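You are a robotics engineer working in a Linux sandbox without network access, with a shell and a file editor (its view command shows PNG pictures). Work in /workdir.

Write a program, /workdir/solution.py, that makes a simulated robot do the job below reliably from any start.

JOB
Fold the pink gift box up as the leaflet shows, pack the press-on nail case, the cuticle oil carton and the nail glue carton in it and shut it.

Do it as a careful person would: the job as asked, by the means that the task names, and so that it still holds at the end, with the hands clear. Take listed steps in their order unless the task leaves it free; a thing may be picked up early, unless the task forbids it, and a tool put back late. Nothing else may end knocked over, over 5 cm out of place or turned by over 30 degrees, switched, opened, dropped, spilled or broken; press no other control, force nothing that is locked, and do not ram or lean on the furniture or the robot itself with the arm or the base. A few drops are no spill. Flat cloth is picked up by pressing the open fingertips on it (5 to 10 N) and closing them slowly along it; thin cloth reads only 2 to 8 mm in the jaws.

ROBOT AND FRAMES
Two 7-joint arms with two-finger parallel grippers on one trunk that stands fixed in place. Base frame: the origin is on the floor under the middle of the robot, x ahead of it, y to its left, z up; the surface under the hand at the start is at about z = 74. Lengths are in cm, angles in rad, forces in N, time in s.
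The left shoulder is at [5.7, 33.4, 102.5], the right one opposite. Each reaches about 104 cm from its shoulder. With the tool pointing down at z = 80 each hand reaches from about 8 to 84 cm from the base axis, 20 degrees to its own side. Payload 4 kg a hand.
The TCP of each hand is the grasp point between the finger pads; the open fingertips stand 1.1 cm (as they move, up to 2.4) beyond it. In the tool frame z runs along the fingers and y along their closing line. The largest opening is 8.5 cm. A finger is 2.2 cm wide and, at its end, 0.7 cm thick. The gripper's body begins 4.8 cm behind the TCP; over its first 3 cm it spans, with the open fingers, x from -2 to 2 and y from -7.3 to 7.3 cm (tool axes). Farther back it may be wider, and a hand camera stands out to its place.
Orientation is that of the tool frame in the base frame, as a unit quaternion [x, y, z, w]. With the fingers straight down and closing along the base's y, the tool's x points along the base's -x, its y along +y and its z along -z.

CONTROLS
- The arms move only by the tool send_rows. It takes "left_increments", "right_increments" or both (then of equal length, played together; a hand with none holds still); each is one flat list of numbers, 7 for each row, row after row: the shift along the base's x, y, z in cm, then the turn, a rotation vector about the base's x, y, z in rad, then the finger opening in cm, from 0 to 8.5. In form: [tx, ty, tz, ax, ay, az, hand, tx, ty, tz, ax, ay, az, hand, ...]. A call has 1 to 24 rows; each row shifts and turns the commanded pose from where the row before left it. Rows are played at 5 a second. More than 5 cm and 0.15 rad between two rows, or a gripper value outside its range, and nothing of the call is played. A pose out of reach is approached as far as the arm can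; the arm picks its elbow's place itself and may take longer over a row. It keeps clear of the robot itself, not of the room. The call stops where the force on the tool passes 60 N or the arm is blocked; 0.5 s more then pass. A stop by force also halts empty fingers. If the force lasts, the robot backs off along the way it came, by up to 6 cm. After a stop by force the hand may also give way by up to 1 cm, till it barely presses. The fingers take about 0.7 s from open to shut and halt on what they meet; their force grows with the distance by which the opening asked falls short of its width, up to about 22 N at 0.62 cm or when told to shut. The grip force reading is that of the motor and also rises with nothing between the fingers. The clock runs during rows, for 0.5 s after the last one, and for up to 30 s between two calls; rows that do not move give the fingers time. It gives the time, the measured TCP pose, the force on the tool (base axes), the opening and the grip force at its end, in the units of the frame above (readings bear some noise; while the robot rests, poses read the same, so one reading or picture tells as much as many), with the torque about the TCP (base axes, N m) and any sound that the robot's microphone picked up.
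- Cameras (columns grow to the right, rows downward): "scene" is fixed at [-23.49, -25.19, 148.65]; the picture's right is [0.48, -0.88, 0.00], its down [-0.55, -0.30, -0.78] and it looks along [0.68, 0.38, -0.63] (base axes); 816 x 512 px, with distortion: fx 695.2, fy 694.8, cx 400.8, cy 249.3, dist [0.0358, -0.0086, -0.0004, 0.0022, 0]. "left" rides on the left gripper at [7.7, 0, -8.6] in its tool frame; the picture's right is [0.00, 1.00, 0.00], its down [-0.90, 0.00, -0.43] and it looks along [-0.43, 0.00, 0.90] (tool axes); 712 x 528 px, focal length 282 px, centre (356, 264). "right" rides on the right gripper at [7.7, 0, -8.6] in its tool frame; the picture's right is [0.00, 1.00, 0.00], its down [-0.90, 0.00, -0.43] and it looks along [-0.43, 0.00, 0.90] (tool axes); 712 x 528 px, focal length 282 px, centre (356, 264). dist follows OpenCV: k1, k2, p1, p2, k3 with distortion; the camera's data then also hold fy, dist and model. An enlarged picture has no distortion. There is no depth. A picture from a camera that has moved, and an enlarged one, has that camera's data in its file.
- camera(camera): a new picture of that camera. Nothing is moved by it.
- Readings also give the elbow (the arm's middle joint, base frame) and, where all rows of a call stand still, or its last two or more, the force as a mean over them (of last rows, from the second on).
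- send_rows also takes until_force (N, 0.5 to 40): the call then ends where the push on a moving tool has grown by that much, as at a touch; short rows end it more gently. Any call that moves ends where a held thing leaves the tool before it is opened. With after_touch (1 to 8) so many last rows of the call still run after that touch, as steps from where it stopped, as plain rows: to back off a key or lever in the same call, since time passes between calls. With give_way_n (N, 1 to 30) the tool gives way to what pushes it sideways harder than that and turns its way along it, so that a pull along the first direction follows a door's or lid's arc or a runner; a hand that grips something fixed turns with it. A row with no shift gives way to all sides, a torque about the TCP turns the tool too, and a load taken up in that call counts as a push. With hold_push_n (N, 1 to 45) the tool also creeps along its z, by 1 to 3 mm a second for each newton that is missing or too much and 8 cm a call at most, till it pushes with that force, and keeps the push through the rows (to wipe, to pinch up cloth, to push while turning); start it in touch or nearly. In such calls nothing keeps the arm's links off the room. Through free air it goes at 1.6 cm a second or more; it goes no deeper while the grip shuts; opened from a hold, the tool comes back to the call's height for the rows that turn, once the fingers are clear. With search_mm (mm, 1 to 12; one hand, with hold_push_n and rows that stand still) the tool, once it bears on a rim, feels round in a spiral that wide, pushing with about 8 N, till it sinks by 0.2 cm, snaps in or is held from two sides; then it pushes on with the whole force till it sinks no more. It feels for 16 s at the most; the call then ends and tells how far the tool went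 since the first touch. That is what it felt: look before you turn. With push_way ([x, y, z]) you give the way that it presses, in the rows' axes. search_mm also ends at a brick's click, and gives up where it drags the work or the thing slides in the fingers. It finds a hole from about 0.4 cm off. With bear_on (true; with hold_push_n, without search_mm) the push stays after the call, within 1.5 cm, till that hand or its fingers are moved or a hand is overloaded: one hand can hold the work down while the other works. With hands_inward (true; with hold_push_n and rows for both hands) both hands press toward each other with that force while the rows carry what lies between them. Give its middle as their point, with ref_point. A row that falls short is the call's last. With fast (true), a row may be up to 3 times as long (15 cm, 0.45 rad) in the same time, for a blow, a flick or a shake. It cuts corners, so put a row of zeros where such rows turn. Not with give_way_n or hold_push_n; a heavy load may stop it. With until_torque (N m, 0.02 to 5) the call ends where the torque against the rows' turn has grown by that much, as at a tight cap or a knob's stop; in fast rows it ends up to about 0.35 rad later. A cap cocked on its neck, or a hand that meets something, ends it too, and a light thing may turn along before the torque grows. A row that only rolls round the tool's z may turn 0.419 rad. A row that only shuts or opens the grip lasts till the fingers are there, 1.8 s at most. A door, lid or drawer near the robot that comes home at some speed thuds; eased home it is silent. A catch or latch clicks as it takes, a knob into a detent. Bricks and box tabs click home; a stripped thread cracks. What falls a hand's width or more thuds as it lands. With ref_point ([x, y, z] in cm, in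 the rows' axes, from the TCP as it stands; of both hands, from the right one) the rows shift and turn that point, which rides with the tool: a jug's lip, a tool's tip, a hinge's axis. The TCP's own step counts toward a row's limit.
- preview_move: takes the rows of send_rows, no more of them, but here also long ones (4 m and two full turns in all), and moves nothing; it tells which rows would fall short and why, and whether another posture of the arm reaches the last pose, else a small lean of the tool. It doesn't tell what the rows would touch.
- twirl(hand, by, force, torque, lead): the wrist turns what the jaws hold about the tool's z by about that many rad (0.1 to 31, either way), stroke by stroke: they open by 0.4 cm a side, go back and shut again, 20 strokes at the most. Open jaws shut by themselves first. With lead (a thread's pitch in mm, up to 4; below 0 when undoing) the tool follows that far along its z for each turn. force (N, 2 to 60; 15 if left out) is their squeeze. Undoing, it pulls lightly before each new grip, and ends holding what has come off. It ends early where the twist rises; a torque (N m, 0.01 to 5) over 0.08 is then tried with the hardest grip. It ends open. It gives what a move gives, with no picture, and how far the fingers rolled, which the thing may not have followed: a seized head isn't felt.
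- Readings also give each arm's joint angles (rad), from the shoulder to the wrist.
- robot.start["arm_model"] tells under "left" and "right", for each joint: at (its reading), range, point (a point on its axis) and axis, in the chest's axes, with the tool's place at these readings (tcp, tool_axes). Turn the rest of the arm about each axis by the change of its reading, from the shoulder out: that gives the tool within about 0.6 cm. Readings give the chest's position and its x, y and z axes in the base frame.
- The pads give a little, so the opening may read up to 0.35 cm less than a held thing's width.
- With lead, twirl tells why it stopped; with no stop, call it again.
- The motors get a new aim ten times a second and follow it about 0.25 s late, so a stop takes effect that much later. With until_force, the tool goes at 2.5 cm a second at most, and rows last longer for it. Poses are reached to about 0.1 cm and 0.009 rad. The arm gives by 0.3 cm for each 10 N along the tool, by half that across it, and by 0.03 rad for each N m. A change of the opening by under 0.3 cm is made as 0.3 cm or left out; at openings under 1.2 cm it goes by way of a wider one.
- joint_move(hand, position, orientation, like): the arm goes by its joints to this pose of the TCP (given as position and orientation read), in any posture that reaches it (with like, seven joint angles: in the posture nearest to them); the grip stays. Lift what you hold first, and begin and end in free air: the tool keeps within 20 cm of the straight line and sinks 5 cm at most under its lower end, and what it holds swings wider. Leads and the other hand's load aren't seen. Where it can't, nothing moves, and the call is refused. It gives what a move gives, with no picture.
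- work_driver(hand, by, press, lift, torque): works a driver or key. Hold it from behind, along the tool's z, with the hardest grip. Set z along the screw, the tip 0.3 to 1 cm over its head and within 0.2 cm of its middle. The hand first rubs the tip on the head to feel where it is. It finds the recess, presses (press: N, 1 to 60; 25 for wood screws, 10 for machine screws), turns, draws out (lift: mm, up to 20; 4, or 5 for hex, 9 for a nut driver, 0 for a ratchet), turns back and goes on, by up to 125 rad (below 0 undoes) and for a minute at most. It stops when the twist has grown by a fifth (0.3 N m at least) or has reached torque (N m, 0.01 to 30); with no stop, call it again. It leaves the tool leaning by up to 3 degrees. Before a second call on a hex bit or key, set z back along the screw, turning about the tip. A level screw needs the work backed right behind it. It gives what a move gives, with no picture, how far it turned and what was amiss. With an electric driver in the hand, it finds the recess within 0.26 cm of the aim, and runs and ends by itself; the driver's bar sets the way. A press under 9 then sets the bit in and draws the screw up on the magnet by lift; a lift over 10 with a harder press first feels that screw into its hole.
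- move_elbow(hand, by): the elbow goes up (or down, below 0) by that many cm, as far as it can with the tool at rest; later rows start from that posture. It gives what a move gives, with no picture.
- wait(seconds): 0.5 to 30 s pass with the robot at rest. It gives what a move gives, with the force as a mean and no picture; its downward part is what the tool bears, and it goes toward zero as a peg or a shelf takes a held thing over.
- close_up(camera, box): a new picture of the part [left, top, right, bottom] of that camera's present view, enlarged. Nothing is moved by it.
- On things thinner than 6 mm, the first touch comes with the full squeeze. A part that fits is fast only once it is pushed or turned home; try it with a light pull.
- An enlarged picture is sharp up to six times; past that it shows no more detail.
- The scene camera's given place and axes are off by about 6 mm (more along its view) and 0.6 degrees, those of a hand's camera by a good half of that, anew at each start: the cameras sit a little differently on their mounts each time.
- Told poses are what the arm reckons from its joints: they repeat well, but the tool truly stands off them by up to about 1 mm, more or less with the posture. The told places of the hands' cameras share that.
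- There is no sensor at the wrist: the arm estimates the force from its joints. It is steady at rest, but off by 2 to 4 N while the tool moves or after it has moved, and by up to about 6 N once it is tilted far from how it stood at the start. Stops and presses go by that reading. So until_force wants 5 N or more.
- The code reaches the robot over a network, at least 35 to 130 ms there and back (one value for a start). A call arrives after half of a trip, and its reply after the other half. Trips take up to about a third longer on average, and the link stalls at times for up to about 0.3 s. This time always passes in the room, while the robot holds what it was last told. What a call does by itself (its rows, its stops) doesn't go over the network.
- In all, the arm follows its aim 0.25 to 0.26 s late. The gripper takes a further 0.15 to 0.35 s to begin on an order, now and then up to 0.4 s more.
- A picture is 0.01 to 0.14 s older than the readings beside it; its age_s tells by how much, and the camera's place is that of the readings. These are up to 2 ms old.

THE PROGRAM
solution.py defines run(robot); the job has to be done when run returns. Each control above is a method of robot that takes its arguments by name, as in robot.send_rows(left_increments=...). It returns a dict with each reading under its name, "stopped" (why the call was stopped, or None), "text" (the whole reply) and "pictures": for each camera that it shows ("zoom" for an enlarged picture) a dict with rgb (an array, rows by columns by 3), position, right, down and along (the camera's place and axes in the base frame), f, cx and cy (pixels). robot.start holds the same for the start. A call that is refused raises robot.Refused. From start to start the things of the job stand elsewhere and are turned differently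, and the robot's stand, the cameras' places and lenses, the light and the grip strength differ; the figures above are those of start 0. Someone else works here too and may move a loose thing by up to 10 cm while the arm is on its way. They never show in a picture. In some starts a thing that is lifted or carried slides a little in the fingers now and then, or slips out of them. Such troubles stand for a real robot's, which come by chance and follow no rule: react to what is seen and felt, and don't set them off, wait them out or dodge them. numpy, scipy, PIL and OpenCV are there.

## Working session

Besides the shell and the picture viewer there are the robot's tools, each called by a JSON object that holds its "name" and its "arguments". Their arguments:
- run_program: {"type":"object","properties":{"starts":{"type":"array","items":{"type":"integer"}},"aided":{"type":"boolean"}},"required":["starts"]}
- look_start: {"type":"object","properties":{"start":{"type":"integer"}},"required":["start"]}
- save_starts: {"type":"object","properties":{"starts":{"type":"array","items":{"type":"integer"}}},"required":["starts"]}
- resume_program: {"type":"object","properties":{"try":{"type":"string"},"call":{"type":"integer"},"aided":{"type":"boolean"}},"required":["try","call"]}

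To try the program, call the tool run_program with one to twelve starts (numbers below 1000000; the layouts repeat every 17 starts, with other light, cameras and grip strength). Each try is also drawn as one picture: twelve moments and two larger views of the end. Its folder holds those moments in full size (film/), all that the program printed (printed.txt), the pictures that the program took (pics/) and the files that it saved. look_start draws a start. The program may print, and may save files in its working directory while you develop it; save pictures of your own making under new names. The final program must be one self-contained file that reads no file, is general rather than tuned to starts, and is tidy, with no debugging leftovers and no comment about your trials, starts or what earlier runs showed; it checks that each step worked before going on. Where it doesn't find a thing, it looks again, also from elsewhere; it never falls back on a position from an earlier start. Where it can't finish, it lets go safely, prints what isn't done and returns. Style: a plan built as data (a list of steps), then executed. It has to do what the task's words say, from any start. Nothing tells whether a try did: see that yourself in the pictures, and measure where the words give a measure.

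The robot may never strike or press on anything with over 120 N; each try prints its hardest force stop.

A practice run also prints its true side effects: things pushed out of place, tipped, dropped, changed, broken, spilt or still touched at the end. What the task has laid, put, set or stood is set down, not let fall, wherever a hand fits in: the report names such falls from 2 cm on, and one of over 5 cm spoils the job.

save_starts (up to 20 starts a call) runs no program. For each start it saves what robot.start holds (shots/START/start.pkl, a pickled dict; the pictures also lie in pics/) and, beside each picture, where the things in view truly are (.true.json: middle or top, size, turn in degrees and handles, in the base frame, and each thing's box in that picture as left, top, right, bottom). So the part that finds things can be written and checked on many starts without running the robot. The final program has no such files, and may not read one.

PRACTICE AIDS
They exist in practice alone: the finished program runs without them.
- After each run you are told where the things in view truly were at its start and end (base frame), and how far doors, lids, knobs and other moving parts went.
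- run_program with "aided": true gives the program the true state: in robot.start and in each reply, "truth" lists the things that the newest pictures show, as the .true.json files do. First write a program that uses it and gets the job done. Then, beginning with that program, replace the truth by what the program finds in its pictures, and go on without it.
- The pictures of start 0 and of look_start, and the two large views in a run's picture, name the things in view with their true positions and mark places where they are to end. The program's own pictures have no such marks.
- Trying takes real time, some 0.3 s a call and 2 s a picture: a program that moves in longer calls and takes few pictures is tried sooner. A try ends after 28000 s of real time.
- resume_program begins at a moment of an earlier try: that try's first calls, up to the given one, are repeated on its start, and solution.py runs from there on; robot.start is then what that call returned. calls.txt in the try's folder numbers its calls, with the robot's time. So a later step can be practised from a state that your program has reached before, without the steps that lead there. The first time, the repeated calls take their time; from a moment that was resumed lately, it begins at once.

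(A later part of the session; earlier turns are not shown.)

```bash
cd /workdir; ls; cat dev.py; cat proto.py; cat solution.py
```

```text
__pycache__
clear.py
dev.py
geo.py
last.sh
lay.py
pics
proto.py
rect.py
runs
sheet.py
shots
solution.py
start0
topview.py
import numpy as np, math, pickle, time
from scipy.spatial.transform import Rotation as Rot
np.set_printoptions(precision=2, suppress=True, linewidth=160)
def unit(v):
    v=np.array(v,float); return v/np.linalg.norm(v)
def frame(z,y):
    z=unit(z); y=np.array(y,float); y=unit(y-z*(y@z)); return np.column_stack([np.cross(y,z),y,z])
def rz(deg): return Rot.from_euler('z',deg,degrees=True).as_matrix()
def sd(a): return math.sin(math.radians(a))
def cd(a): return math.cos(math.radians(a))
DOWN=frame([0,0,-1],[0,1,0])
def reach(w):
    "tip beyond TCP at opening w"
    return 2.38-5.72+math.sqrt(5.72**2-(w/2-0.6)**2)+0.03
def ori(cam,lean=0,toward=0):
    "camera azimuth (box frame, deg); body leans by lean deg toward azimuth"
    R=rz(cam-180)@DOWN
    return Rot.from_rotvec(math.radians(lean)*np.array([-sd(toward),cd(toward),0])).as_matrix()@R
SHORT={'left side':'Ls','right side':'Rs','left front ear':'Lfe','right front ear':'Rfe','left back ear':'Lbe','right back ear':'Rbe','front wall':'fw','wall top':'wt','inner wall':'iw','back wall':'bw','lid':'lid','lid flap':'flap','left lid wing':'Lw','right lid wing':'Rw'}
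class Rig:
    def __init__(s,robot):
        s.r=robot; s.last=robot.start; s.cmd={}; s.grip={}; s.n=0; s.T={}
        for h in ('left','right'):
            s.cmd[h]=s.meas(h); s.grip[h]=min(8.5,max(0,robot.start[h+'_grip_width']))
            if s.grip[h]<0.05: s.grip[h]=0
        s.note(robot.start); s.setbox()
    def note(s,r):
        s.fresh={t['name']:t for t in r.get('truth',[])}; s.T.update(s.fresh)
    def setbox(s):
        if 'pink gift box' not in s.fresh: s.pic('scene')
        b=s.T['pink gift box']; s.c=np.array(b['centre']); s.c[2]=74; s.B=rz(b['yaw']); s.yaw=b['yaw']
    def pic(s,cam):
        r=s.r.camera(camera=cam); s.note(r); s.n+=1; return r
    def zoom(s,p,half=12,cam='scene'):
        P=s.r.start['pictures'].get('scene') or s.pic('scene')['pictures']['scene']
        d=s.c+s.B@np.array(p,float)-P['position']; z=d@P['along']
        u=P['cx']+P['f']*(d@P['right'])/z; v=P['cy']+P['f']*(d@P['down'])/z; w=P['f']*half/z
        r=s.r.close_up(camera='scene',box=[max(0,u-w*1.3),max(0,v-w),min(816,u+w*1.3),min(512,v+w)]); s.n+=1; s.note(r)
    def meas(s,h):
        return np.array(s.last[h+'_position'],float), Rot.from_quat(s.last[h+'_orientation']).as_matrix()
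    def W(s,tip,R,g=0,off=(0,0,0)):
        "tip (box frame) -> tcp pose"
        Rw=s.B@R
        return (s.c+s.B@np.array(tip,float)-Rw@(np.array([0,0,reach(g)])+off),Rw,g)
    def tip(s,h,cmd=False,off=(0,0,0)):
        p,R=s.cmd[h] if cmd else s.meas(h)
        return s.B.T@(p+R@(np.array([0,0,reach(s.grip[h])])+off)-s.c)
    def F(s,h): return s.B.T@np.array(s.last[h+'_wrist_force'])
    def send(s,rows,**kw):
        n=len(next(iter(rows.values())))
        for k in range(0,n,24):
            s.last=s.r.send_rows(**{h+'_increments':[float(x) for r in v[k:k+24] for x in r] for h,v in rows.items()},**kw); s.n+=1
            s.note(s.last)
            if s.last['stopped']:
                if 'until_force' not in kw: print('STOP',s.last['stopped'])
                for h in rows: s.cmd[h]=s.meas(h)
                break
        return s.last
    def path(s,left=None,right=None,step=3.0,turn=0.14,still=0,**kw):
        T={h:v for h,v in (('left',left),('right',right)) if v is not None}
        rows={h:[] for h in T}
        for i in range(max(len(v) for v in T.values())):
            n=1
            for h,v in T.items():
                p,R,g=v[min(i,len(v)-1)]; p0,R0=s.cmd[h]
                n=max(n,math.ceil(np.linalg.norm(p-p0)/step-1e-6),math.ceil(Rot.from_matrix(R@R0.T).magnitude()/turn))
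            for h,v in T.items():
                p,R,g=v[min(i,len(v)-1)]; p0,R0=s.cmd[h]
                rows[h]+=[list((np.array(p)-p0)/n)+list(Rot.from_matrix(R@R0.T).as_rotvec()/n)+[g]]*n
                s.cmd[h]=(np.array(p,float),R); s.grip[h]=g
        for h in T: rows[h]+=[[0]*6+[s.grip[h]]]*still
        return s.send(rows,**kw)
    def go(s,left=None,right=None,**kw):
        return s.path(left and [left],right and [right],**kw)
    def shift(s,h,d,g=None,**kw):
        p,R=s.cmd[h]
        return s.go(**{h:(p+s.B@np.array(d,float),R,s.grip[h] if g is None else g)},**kw)
    def touch(s,h,d,f=5,step=0.25):
        s.shift(h,d,step=step,until_force=f); return s.last['stopped']
    def ang(s):
        return ' '.join(f"{v}={s.fresh['pink gift box '+k]['now']:.0f}" for k,v in SHORT.items() if 'pink gift box '+k in s.fresh and s.changed(k))
    def changed(s,k):
        v=s.fresh['pink gift box '+k]['now']; P=s.__dict__.setdefault('prev',{})
        if abs(v-P.get(k,0))>=0.9: P[k]=v; return True
    def boxd(s):
        b=s.fresh.get('pink gift box')
        if not b: return ''
        d=s.B.T@(np.array(b['centre'])-s.c)
        return f"box {d[0]:.1f},{d[1]:.1f},{d[2]:.1f},{b['yaw']-s.yaw:.0f} t{b['tilt']}"
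    def log(s,tag,*hs):
        f=lambda v,k=2:','.join(f'{x:.{k}f}' for x in v)
        snd=[l for l in s.last['text'].split('\n') if 'sound' in l or 'heard' in l or 'click' in l or 'short' in l]
        print(f'#{s.n}',tag,*[f"{h[0]}[{f(s.tip(h))}] F[{f(s.F(h),1)}]" for h in hs],'|',s.ang(),'|',s.boxd(),*snd)

class Model:
    def __init__(s,start,h):
        m=start['arm_model'][h]; C=np.array(start['chest axes']).T; o=np.array(start['chest position'])
        s.at=np.array(m['at']); s.lim=np.array(m['range']); s.pt=np.array(m['point'])@C.T+o
        s.ax=np.array([unit(a) for a in m['axis']])@C.T; s.tcp=C@m['tcp']+o; s.R=C@np.array(m['tool_axes']).T; s.h=h
    def fk(s,q):
        R=np.eye(3); t=np.zeros(3); P=[];A=[]
        Rs=Rot.from_rotvec(s.ax*(np.array(q)-s.at)[:,None]).as_matrix()
        for i in range(7):
            P.append(R@s.pt[i]+t); A.append(R@s.ax[i])
            t=t+R@(s.pt[i]-Rs[i]@s.pt[i]); R=R@Rs[i]
        return R@s.tcp+t,R@s.R,np.array(P),np.array(A)
    def ik(s,p,R,q=None,sw=0.0):
        "posture with q3 near sw"
        best=None
        side=1 if s.h=='left' else -1
        az=math.atan2(p[1]-s.pt[1][1],p[0]-s.pt[1][0])
        for q7 in (-2,0,2):
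            q=np.array([-side*az,0.7,sw,1.5,0,1.0,q7])
            for it in range(60):
                c,Rc,P,A=s.fk(q)
                e=np.r_[(p-c)/30,Rot.from_matrix(R@Rc.T).as_rotvec(),sw-q[2]]
                J=np.vstack([np.cross(A,c-P).T/30,A.T,np.eye(7)[2]])
                dq=np.linalg.solve(J.T@J+1e-3*np.eye(7),J.T@e); q=q+dq*min(1,0.4/max(1e-9,abs(dq).max()))
                if abs(e).max()<1e-4: break
            q=(q+np.pi)%(2*np.pi)-np.pi
            if abs(e).max()<1e-3: return q
        return None
MODELS={}
def station(g,h,pose,sw=-0.4):
    if h not in MODELS: MODELS[h]=Model(g.r.start if 'arm_model' in g.r.start else pickle.load(open('/workdir/shots/11/start.pkl','rb')),h)
    p,R,w=pose
    q=MODELS[h].ik(p,R,sw=sw)
    g.last=g.r.joint_move(hand=h,position=[float(x) for x in p],orientation=[float(x) for x in Rot.from_matrix(R).as_quat()],like=[float(x) for x in np.clip(q,-3.05,3.05)]); g.n+=1
    g.note(g.last); g.cmd[h]=(p,R)
    if g.last['stopped']: print('station',h,q,np.array(g.last[h+'_joint angles']),g.last['stopped'] or '')
from dev import *
HAND={1:'right',-1:'left'}
def az(s,a): return a if s>0 else 180-a
def O(s,cam,lean=0,toward=0): return ori(az(s,cam),lean,az(s,toward))
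def M(s,p): return [s*p[0],p[1],p[2]]
def sync(g,h): g.cmd[h]=g.meas(h)
def wait(g,t): g.last=g.r.wait(seconds=t); g.n+=1; g.note(g.last)
def hold(g,s,p,lean=25,press=1.1):
    "hand s presses the floor at p (true box coords)"
    h=HAND[s]; H=O(s,0,lean,0)
    g.go(**{h:g.W([p[0],p[1],7],H)}); g.go(**{h:g.W([p[0],p[1],1.3],H)})
    g.touch(h,[0,0,-2]); g.shift(h,[0,0,-press])
def unhold(g,s,up=8):
    h=HAND[s]; g.shift(h,[0,0,up],step=1.5); sync(g,h)
def home(g):
    for s in (1,-1):
        station(g,HAND[s],g.W(M(s,[13,0,14]),O(s,0,10,0)),sw=-0.4 if s>0 else -0.1)
    g.go(left=g.cmd['left'][:2]+(0,),right=g.cmd['right'][:2]+(0,),still=3)
def side(g,s,top=163):
    h=HAND[s]; R=O(s,0); off=(-1.1,0,0)
    P=lambda p,R=R:g.W(M(s,p),R,0,off)
    go=lambda poses,**k:g.path(**{h:poses},**k)
    go([P([13.3,0,7]),P([13.3,0,1])]); g.touch(h,[0,0,-2]); z0=g.tip(h,off=off)[2]
    hold(g,-s,[0,0])
    L=3.6
    go([P([13.3,0,z0-0.1])],step=0.5); go([P([8.15+L,0,z0-0.1])],step=0.3,still=1); g.log('push',h)
    go([P([8.15+L*cd(a),0,z0+L*sd(a)]) for a in range(4,41,4)]+[P([8.15+(L+0.2)*cd(a),0,z0+(L+0.2)*sd(a)]) for a in range(45,76,5)]); g.log('a70',h)
    R2=O(s,0,15,0)
    at=lambda a,r=3.2:P([8.15+r*cd(a)+0.15*sd(a),0,0.15+r*sd(a)-0.15*cd(a)],R2)
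    go([P([11.2,0,3.3]),P([13.2,0,2.6]),P([13.2,0,0.6],R2),at(12,3.3)]+[at(a) for a in np.linspace(25,top,13)],still=2); wait(g,3); g.log('over',h)
    go([at(a) for a in np.linspace(top,60,6)]+[P([12,0,8],R2)]); g.log('side done',h); sync(g,h)
def ear(g,s,e,top=158):
    "e=-1 front, +1 back"
    h=HAND[s]; lean=12; R=O(s,0,lean,0); zt=1.6
    def at(a,r=3.3,gap=0):
        u=np.array([-sd(a),e*cd(a)]); n=np.array([cd(a),e*sd(a)])
        hinge=np.array([8.15+0.1,e*5.8])
        sup=max(1.1*abs(n[0])+1.27*abs(n[1])-n[0]*(z-zt)*math.tan(math.radians(lean)) for z in (zt+0.7,4.3))
        c=hinge+r*u+n*(0.15+sup+gap)
        return g.W(M(s,[c[0],c[1],zt]),R)
    go=lambda poses,**k:g.path(**{h:poses},**k)
    up=lambda P,d=6:(P[0]+[0,0,d],P[1],P[2])
    go([up(at(-40,gap=1)),at(-40,gap=1)]+[at(a) for a in np.linspace(-40,top,18)],still=2); wait(g,3); g.log('ear over',h)
    go([at(a) for a in np.linspace(top,70,6)]+[at(65,gap=1),up(at(65,gap=1))]); g.log('ear done',h); sync(g,h)
def fpt(al,be,r,t=0.15):
    d=lambda a:np.array([-cd(a),sd(a)])
    return np.array([-6.15,0.15])+4.31*d(al)+0.69*d(al+be/2)+r*d(al+be)+t*np.array([-sd(al+be),-cd(al+be)])
def hold2(g,s,p,R,press=1.2):
    h=HAND[s]
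    g.go(**{h:g.W([p[0],p[1],9],R)}); g.go(**{h:g.W([p[0],p[1],1.3],R)})
    g.touch(h,[0,0,-2]); g.shift(h,[0,0,-press])
def gp(g):
    from clear import gap
    return f"gap {gap(g.meas('left')+(g.grip['left'],),g.meas('right')+(g.grip['right'],)):.1f}"
def curl(g,s=1):
    h=HAND[s]; R=O(s,90); off=(1.1,0,0); X=2.0
    P=lambda y,z,R=R,X=X:g.W(M(s,[X,y,z]),R,0,off)
    go=lambda poses,**k:g.path(**{h:poses},**k)
    go([P(-16.4,8),P(-16.4,1)]); g.touch(h,[0,0,-2]); z0=g.tip(h,off=off)[2]
    hold2(g,-s,[-2*s,0],O(-s,90,25,70)); g.log('held '+gp(g),HAND[-s]); hy=g.tip(HAND[-s])[1]
    L=3.6
    go([P(-16.4,z0-0.1)],step=0.5); go([P(-11.15-L,z0-0.1)],step=0.3,still=1); g.log('push',h)
    go([P(-11.15-L*cd(a),z0+L*sd(a)) for a in range(4,41,4)]); g.log('a40',h)
    go([P(y,z) for y,z in ((-13.3,2.85),(-12.6,3.25),(-12,3.55),(-11.2,3.8))],step=0.4); g.log('in',h)
    sh=g.tip(HAND[-s])[1]-hy; print('holder shift',sh)
    R2=O(s,90,20,-90)
    go([P(*(fpt(al,70,2.6)+[sh,0]),R2) for al in (15,30,45,60,75,87)],step=0.6); wait(g,2); g.log('wall '+gp(g),h)
    go([P(*(fpt(al,be,2.6)+[sh,0]),R2) for al,be in ((70,65),(45,50))]+[P(-14,8,R2)]); g.log('rel '+gp(g),h); sync(g,h)
def rebox(g,cam='scene'):
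    g.pic(cam); g.setbox()
def roll(g,s=1,X=4.5):
    h=HAND[s]; o=HAND[-s]
    go=lambda poses,**k:g.path(**{h:poses},**k)
    def lg(t,h=h): g.log(f'{t} w{g.last[h+"_grip_width"]} f{g.last[h+"_grip_force"]} {gp(g)}',h)
    def P(y,z,w,lean):   # y,z: inner tip edge of the rear finger
        R=Rot.from_euler('x',lean,degrees=True).as_matrix()@O(s,0,5,0)
        return g.W(np.array([s*X,y,z])-w/2*np.array([0,cd(lean),sd(lean)]),R,w)
    def A(al,be,w,lean,r=3.4):
        y,z=fpt(al,be,r); return P(y-0.5*min(1,max(0,(200-al-be)/50)),z,w,lean)
    go([P(-14,9,6,20),P(-14,5.5,6,20)],still=2)
    go([A(*a) for a in ((30,40,6,20),(45,50,6,20),(60,55,6,20),(75,65,6,25),(88,75,6,25),(90,90,5.5,25),(90,105,4.8,20))],step=0.6); lg('over')
    for be,lean in ((120,14),(135,6),(147,0),(158,0)):
        y,z=fpt(90,be,3.3); go([P(y,z,(y+6.3)/cd(lean),lean)],step=0.6,still=1); lg(f'{be}')
    go([P(-4.7,1.5,1.6,0)],still=2); lg('pinch')
    R2=O(-s,0,12,0); Q=lambda y,z,w:g.W([-s*4.3,y,z],R2,w)
    unhold(g,-s,7); g.go(**{o:g.W([-s*8,-2,10],R2,6)}); g.path(**{o:[Q(-4.7,7,6),Q(-4.7,0.75,6)]}); lg('other',o)
    g.path(**{o:[Q(-4.6,0.75,3.8),Q(-5.1,0.75,2.4)]},still=2); lg('near',o)
    g.path(**{o:[Q(-5.8,0.75,0)],h:[P(-5.8,1.5,0,0)]},still=5); lg('both',o); lg('both')
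    print([l for l in g.last['text'].split('\n') if ':' not in l or 'sound' in l])
    go([P(-4.3,1.5,3,0)],still=2); g.shift(h,[0,0,5.5]); sync(g,h); R=O(s,0,5,0)
    go([g.W([s*X,-5.75,7,],R,0),g.W([s*X,-5.75,5.6],R,0)],still=3); g.touch(h,[0,0,-2]); lg('top'); sync(g,o)
    g.shift(o,[0,0,0],g=1.25,still=2); lg('loose',o); g.shift(h,[0,0,-1.4],still=3); lg('pressed')
    print([l for l in g.last['text'].split('\n') if ':' not in l or 'sound' in l])
    g.shift(o,[0,0,0],g=0,still=3); lg('tight',o); wait(g,2)
    g.shift(o,[0,0,0],g=3,still=3); g.shift(o,[0,0,8]); sync(g,o); lg('off',o); unhold(g,s,5)
def nudge(g,s):
    h=HAND[s]; R=O(s,0,12,0); P=lambda x,z:g.W([s*x,0,z],R,0,(-1.1,0,0))
    g.path(**{h:[P(10.5,8),P(10.5,2.8),P(7.9,2.8)]},step=1.5); wait(g,2); g.log('nudge',h)
    g.path(**{h:[P(10,2.8),P(10.5,8)]}); g.log('nudged',h)
from sys import path; path.insert(0,'/workdir')
from proto import *
def run(robot):
    g=Rig(robot)
    def apart(): g.go(left=g.W([-13,0,14],O(-1,0,10,0)),right=g.W([13,0,14],O(1,0,10,0)))
    home(g); g.pic('scene')
    side(g,-1); unhold(g,1); apart(); g.pic('scene')
    side(g,1)
    ear(g,1,-1); ear(g,1,1); nudge(g,1); unhold(g,-1); apart()
    hold(g,1,[1,0]); ear(g,-1,-1); ear(g,-1,1); nudge(g,-1); unhold(g,1); apart(); rebox(g); g.log('ears')
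    curl(g); g.setbox(); roll(g); apart(); g.zoom([0,0,2]); g.log('tray')
```

```bash
cd /workdir; cat clear.py; cat lay.py; cat last.sh; cat sheet.py; cat topview.py; ls runs | tail -5; ls runs/029_start11; ls start0/pics
```

```text
import numpy as np, itertools
from dev import reach
def boxes(w):
    "tool-frame boxes (x0,x1,y0,y1,z0,z1), z from the TCP"
    t=reach(w); B=[]
    for s in (1,-1):
        def add(hx,y0,y1,z0,z1): B.append((-hx,hx,*sorted((s*y0,s*y1)),z0,z1))
        add(1.1,w/2,w/2+0.55,t-0.7,t); add(1.1,w/2,w/2+1.27,t-3.75,t-0.7)
        k=6.3+1.5*w/8.5; a=w/2+3.0
        add(1.35,w/2,a,t-5.2,t-3.75); add(1.5,w/2*0.6,(a+k)/2+0.5,(t-5.2-5.2)/2,t-5.2); add(1.9,0,k,-7.2,min(-4.8,(t-10.4)/2))
    B+=[(-1.9,1.9,-4.6,4.6,-10.1,-4.8),(-3.7,3.7,-2.6,2.6,-30,-10.1),(-2.6,2.6,-3.7,3.7,-30,-10.1),(-5.4,-3.1,-1.7,1.7,-11.9,-8.3),(6.4,9.8,-1.5,1.5,-11.5,-8.3),(3.4,7.9,-4.5,4.5,-16.5,-13.9)]
    return np.array(B)
def pts(w):
    return np.vstack([np.array(list(itertools.product(*[np.linspace(b[2*i],b[2*i+1],2+int((b[2*i+1]-b[2*i])/1.2)) for i in range(3)]))) for b in boxes(w)])
def dist(P,pose):
    p,R,w=pose; Q=(P-p)@R; B=boxes(w)
    d=np.maximum(B[None,:,0::2]-Q[:,None],Q[:,None]-B[None,:,1::2])
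    return (np.linalg.norm(np.maximum(d,0),axis=2)+np.minimum(d.max(2),0)).min()
def gap(a,b):
    return min(dist(pts(a[2])@a[1].T+a[0],b),dist(pts(b[2])@b[1].T+b[0],a))
import json,numpy as np,cv2,math,sys
half=np.array([(0,-15.4),(7.55,-15.4),(7.75,-10.46),(8.3,-10.46),(8.45,-11.3),(11.3,-11.3),(12.3,-9.3),(12.42,-5.8),(12.42,5.8),(12.3,8.7),(11.3,10.7),(7.7,10.7),(9.3,11.6),(11.2,14.9),(11.2,19.8),(7.7,21.3),(7.5,21.72),(6,25.2),(0,25.2)])
out=np.vstack([half,half[::-1]*[-1,1]])
S=3.6;W,H=400,290
im=np.full((H*5,W*4,3),255,np.uint8)
for s in range(17):
    T={}
    for c in ('scene','left','right'):
        for t in json.load(open(f'shots/{s}/pics/000_{c}.true.json'))['things']: T[t['name']]=t
    o=np.array([(s%4)*W+W/2+20,(s//4)*H+H+30])
    px=lambda P:(o+np.c_[-P[:,1],-P[:,0]]*S).astype(np.int32)
    def poly(t,pts,col):
        a=math.radians(t['yaw']);R=np.array([[math.cos(a),-math.sin(a)],[math.sin(a),math.cos(a)]])
        cv2.polylines(im,[px(pts@R.T+t['centre'][:2])],True,col,1,cv2.LINE_AA)
    for n,t in T.items():
        if n=='pink gift box': poly(t,out,(160,60,230)); poly(t,np.array([(-8.15,-6.15),(8.15,-6.15),(8.15,6.15),(-8.15,6.15)]),(160,60,230)); b=t
        elif 'size' in t and 'centre' in t: poly(t,np.array([(-1,-1),(1,-1),(1,1),(-1,1)])*np.array(t['size'][:2])/2,(0,0,0))
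    cv2.line(im,*map(tuple,px(np.array([[20,0],[80,0.]]))),(200,200,200))
    cv2.line(im,*map(tuple,px(np.array([[50,-45],[50,50.]]))),(200,200,200))
    cv2.putText(im,f"{s}: {b['centre'][:2]} {b['yaw']}",((s%4)*W+5,(s//4)*H+H-8),0,0.5,(0,0,0))
    cv2.rectangle(im,((s%4)*W,(s//4)*H),((s%4+1)*W,(s//4+1)*H),(0,0,0))
cv2.imwrite('pics/s.png',im)
cat $(ls -d /workdir/runs/* | tail -1)/printed.txt
import sys
from PIL import Image
def sheet(files,out,cols=2,w=None):
    ims=[Image.open(f).convert('RGB') for f in files]
    w=w or ims[0].width
    ims=[i.resize((w,int(i.height*w/i.width))) for i in ims]
    h=max(i.height for i in ims)
    W=Image.new('RGB',(w*cols,h*((len(ims)+cols-1)//cols)))
    for k,i in enumerate(ims): W.paste(i,((k%cols)*w,(k//cols)*h))
    W.save(out)
if __name__=='__main__':
    sheet(sys.argv[3:],'/workdir/pics/s.png',int(sys.argv[1]),int(sys.argv[2]) or None)
import pickle,numpy as np,cv2
def proj(P,X):
    d=X-P['position']; z=d@P['along']; x=(d@P['right'])/z; y=(d@P['down'])/z
    if 'dist' in P:
        k1,k2,p1,p2,k3=P['dist']; r=x*x+y*y; s=1+k1*r+k2*r*r+k3*r**3
        bad=r>1.2
        x,y=x*s+2*p1*x*y+p2*(r+2*x*x), y*s+p1*(r+2*y*y)+2*p2*x*y
        z=np.where(bad,-1,z)
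    return P['cx']+P['f']*x-0.5, P['cy']+P.get('fy',P['f'])*y-0.5, z
if __name__=='__main__':
  S=2.8
  xs=np.arange(105,0,-1/S); ys=np.arange(90,-70,-1/S)
  X=np.stack([*np.meshgrid(xs,ys,indexing='ij'),np.full((len(xs),len(ys)),74.)],-1)
  tiles=[]
  for i in range(17):
    s=pickle.load(open(f'shots/{i}/start.pkl','rb'))
    out=np.zeros(X.shape,np.uint8)
    for c in ('left','right','scene'):
        P=s['pictures'][c]; u,v,z=proj(P,X); h,w=P['rgb'].shape[:2]
        ok=(z>0)&(u>0)&(v>0)&(u<w-1)&(v<(h-1 if c=='scene' else 310))
        im=cv2.remap(P['rgb'],u.astype(np.float32),v.astype(np.float32),cv2.INTER_LINEAR)
        out[ok]=im[ok]
    for c in ('left','right'):
        P=s['pictures'][c]; u,v,z=proj(P,X); h,w=P['rgb'].shape[:2]
        ok=(z>0)&(u>0)&(v>0)&(u<w-1)&(v<310)
        im=cv2.remap(P['rgb'],u.astype(np.float32),v.astype(np.float32),cv2.INTER_LINEAR)
        out[ok]=(im[ok]//2+out[ok]//2)
    for x in range(20,101,20): cv2.line(out,(0,int((105-x)*S)),(999,int((105-x)*S)),(0,0,255),1)
    for y in range(-60,81,20): cv2.line(out,(int((90-y)*S),0),(int((90-y)*S),999),(255,0,0) if y==0 else (0,0,255),1)
    cv2.putText(out,str(i),(5,25),0,0.9,(255,255,0),2)
    tiles.append(out)
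  tiles+= [tiles[0]*0]*3
  cv2.imwrite('pics/top.png',np.vstack([np.hstack(tiles[k:k+4]) for k in range(0,20,4)])[...,::-1])
025_start11
026_start11
027_start11
028_start11
029_start11
calls.txt
film
film.png
pics
printed.txt
solution.py
000_left.json
000_left.png
000_right.json
000_right.png
000_scene.json
000_scene.png
```

```bash
cd /workdir; ls runs/029_start11/pics runs/029_start11/film; tail -20 runs/029_start11/calls.txt; ls pics; cat start0/pics/000_scene.json | head -50
```

```text
runs/029_start11/film:
00_0s.png
01_25s.png
02_41s.png
03_53s.png
04_78s.png
05_90s.png
06_109s.png
07_124s.png
08_148s.png
09_174s.png
10_196s.png
11_220s.png

runs/029_start11/pics:
000_left.json
000_left.png
000_right.json
000_right.png
000_scene.json
000_scene.png
005_scene.json
005_scene.png
024_scene.json
024_scene.png
080_scene.json
080_scene.png
126_zoom.json
126_zoom.png
82 190.7 s send_rows
83 191.9 s send_rows
84 193.4 s send_rows
85 196.4 s send_rows
86 197.9 s send_rows
87 199.3 s send_rows
88 201.1 s send_rows
89 203.1 s send_rows
90 204.0 s send_rows
91 205.6 s send_rows
92 207.0 s send_rows
93 208.6 s send_rows
94 209.9 s send_rows
95 211.7 s send_rows
96 214.3 s wait
97 216.0 s send_rows
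98 217.3 s send_rows
99 218.7 s send_rows
100 220.2 s send_rows
101 220.2 s close_up
all0.png
all1.png
s.png
top.png
{"position": [-23.49, -25.19, 148.65], "right": [0.4813, -0.8766, 0.0], "down": [-0.5493, -0.3016, -0.7793], "along": [0.6831, 0.3751, -0.6266], "f": 695.2, "cx": 400.8, "cy": 249.3, "fy": 694.8, "dist": [0.0358, -0.0086, -0.0004, 0.0022, 0], "model": "radial", "age_s": 0.104}
```

View /workdir/runs/029_start11/film.png

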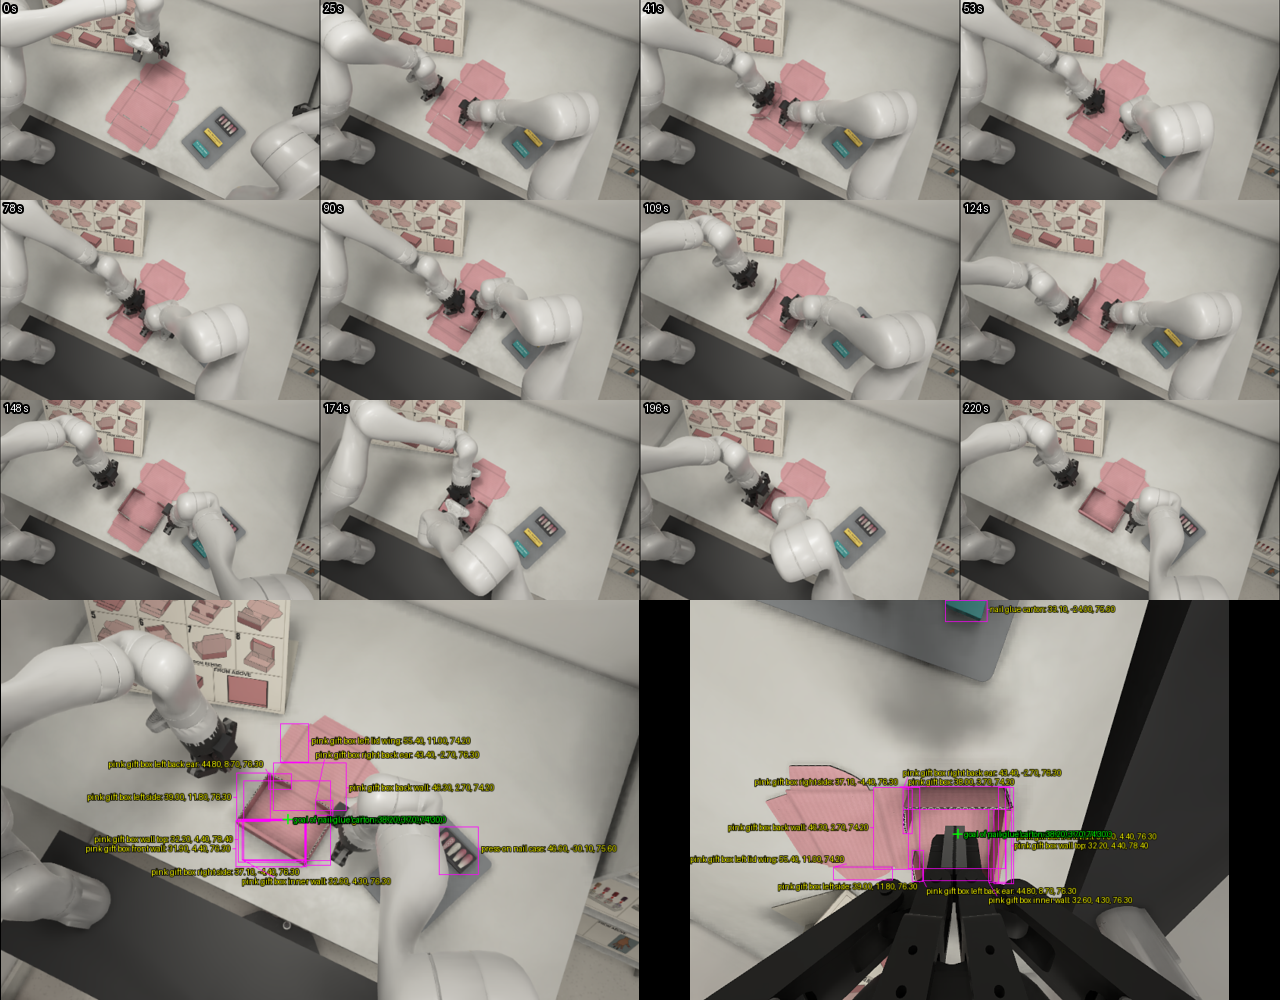

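```bash
cd /workdir; ls runs; ls runs/00[1-3]*/pics | head -40; python3 -c "
import json
for t in json.load(open('shots/11/pics/000_scene.true.json'))['things']: print(t)
"
```

```text
002_start1
003_start3
004_start3
005_start11
006_start11
007_start11
008_start11
009_start11
010_start11
011_start11
012_start11
013_start11
013_start14
014_start0
015_start11
016_start11
017_start11
018_start11
019_start11
020_start11
021_start11
022_start11
023_start11
024_start11
025_start11
026_start11
027_start11
028_start11
029_start11
runs/002_start1/pics:
000_left.json
000_left.png
000_right.json
000_right.png
000_scene.json
000_scene.png
001_zoom.json
001_zoom.png
002_zoom.json
002_zoom.png
003_zoom.json
003_zoom.png
004_zoom.json
004_zoom.png
005_zoom.json
005_zoom.png
006_zoom.json
006_zoom.png

runs/003_start3/pics:
000_left.json
000_left.png
000_right.json
000_right.png
000_scene.json
000_scene.png
002_left.json
002_left.png
004_zoom.json
004_zoom.png
006_zoom.json
006_zoom.png
009_zoom.json
009_zoom.png
011_zoom.json
011_zoom.png
{'name': 'pink gift box', 'centre': [37.3, 3.8, 74.1], 'size': [16.3, 12.3, 0.3], 'yaw': -98.0, 'tilt': 0, 'foot_top_z': [74.0, 74.3], 'box': [301, 232, 426, 345]}
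{'name': 'press-on nail case', 'centre': [46.6, -30.1, 75.6], 'size': [4.8, 8.8, 1.7], 'yaw': 156.0, 'tilt': 0, 'foot_top_z': [74.8, 76.5], 'box': [548, 290, 610, 351]}
{'name': 'pink gift box inside', 'top': [37.5, 3.8, 74.3], 'size': [13.6, 8.6], 'yaw': -98.0}
{'name': 'cuticle oil carton', 'centre': [39.3, -26.8, 75.8], 'size': [8.4, 2.2, 2.0], 'yaw': 66.0, 'tilt': 0, 'foot_top_z': [74.8, 76.8], 'box': [519, 327, 569, 378]}
{'name': 'nail glue carton', 'centre': [33.1, -24.0, 75.6], 'size': [7.0, 2.8, 1.7], 'yaw': 66.0, 'tilt': 0, 'foot_top_z': [74.8, 76.5], 'box': [490, 358, 535, 404]}
{'name': 'pink gift box left lid wing', 'centre': [54.8, 10.7, 74.1], 'handles': [[55.9, 11.7, 74.1]], 'moves': 'turns', 'axis': [0.99, -0.14, 0.0], 'pivot': [54.3, 9.2, 74.1], 'now': 0.0, 'shut_open': [90.0, 0.0], 'box': [356, 161, 394, 210]}
{'name': 'pink gift box lid', 'centre': [53.3, 1.6, 74.1], 'moves': 'turns', 'axis': [-0.14, -0.99, 0.0], 'pivot': [47.6, 2.4, 74.1], 'now': -0.0, 'shut_open': [90.0, 0.0], 'box': [361, 162, 472, 260]}
{'name': 'pink gift box left back ear', 'centre': [46.9, 12.9, 74.1], 'handles': [[48.6, 11.7, 74.1]], 'moves': 'turns', 'axis': [-0.14, -0.99, 0.0], 'pivot': [44.5, 13.3, 74.1], 'now': 0.0, 'shut_open': [90.0, 0.0], 'box': [323, 201, 358, 232]}
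{'name': 'pink gift box back wall', 'centre': [45.5, 2.7, 74.1], 'moves': 'turns', 'axis': [-0.14, -0.99, 0.0], 'pivot': [43.4, 3.0, 74.1], 'now': -0.0, 'shut_open': [90.0, 0.0], 'box': [344, 211, 439, 282]}
{'name': 'pink gift box lid flap', 'centre': [60.5, 0.5, 74.1], 'handles': [[61.5, 0.4, 74.1]], 'moves': 'turns', 'axis': [-0.14, -0.99, 0.0], 'pivot': [58.8, 0.8, 74.1], 'now': 0.0, 'shut_open': [90.0, 0.0], 'box': [399, 151, 474, 206]}
{'name': 'pink gift box right lid wing', 'centre': [52.2, -7.7, 74.1], 'handles': [[53.0, -8.9, 74.1]], 'moves': 'turns', 'axis': [-0.99, 0.14, 0.0], 'pivot': [52.2, -6.1, 74.1], 'now': 0.0, 'shut_open': [90.0, 0.0], 'box': [439, 211, 483, 259]}
{'name': 'pink gift box left side', 'centre': [38.7, 14.0, 74.1], 'moves': 'turns', 'axis': [0.99, -0.14, 0.0], 'pivot': [38.4, 11.9, 74.1], 'now': 0.0, 'shut_open': [90.0, 0.0], 'box': [282, 221, 342, 290]}
{'name': 'pink gift box right back ear', 'centre': [44.0, -7.5, 74.1], 'handles': [[45.9, -7.4, 74.1]], 'moves': 'turns', 'axis': [-0.14, -0.99, 0.0], 'pivot': [41.6, -7.3, 74.1], 'now': 0.0, 'shut_open': [90.0, 0.0], 'box': [426, 261, 456, 297]}
{'name': 'pink gift box right side', 'centre': [35.8, -6.4, 74.1], 'moves': 'turns', 'axis': [-0.99, 0.14, 0.0], 'pivot': [36.1, -4.3, 74.1], 'now': 0.0, 'shut_open': [90.0, 0.0], 'box': [386, 284, 447, 358]}
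{'name': 'pink gift box left front ear', 'centre': [30.3, 15.2, 74.1], 'handles': [[28.1, 14.6, 74.1]], 'moves': 'turns', 'axis': [0.14, 0.99, 0.0], 'pivot': [33.0, 14.9, 74.1], 'now': -0.0, 'shut_open': [90.0, 0.0], 'box': [268, 276, 301, 317]}
{'name': 'pink gift box front wall', 'centre': [29.0, 5.0, 74.1], 'moves': 'turns', 'axis': [0.14, 0.99, 0.0], 'pivot': [31.2, 4.7, 74.1], 'now': -0.0, 'shut_open': [90.0, 0.0], 'box': [286, 291, 384, 369]}
```

```bash
cd /workdir; python3 sheet.py 2 800 runs/002_start1/pics/00[1-6]_zoom.png
```

```text
(no output)
```

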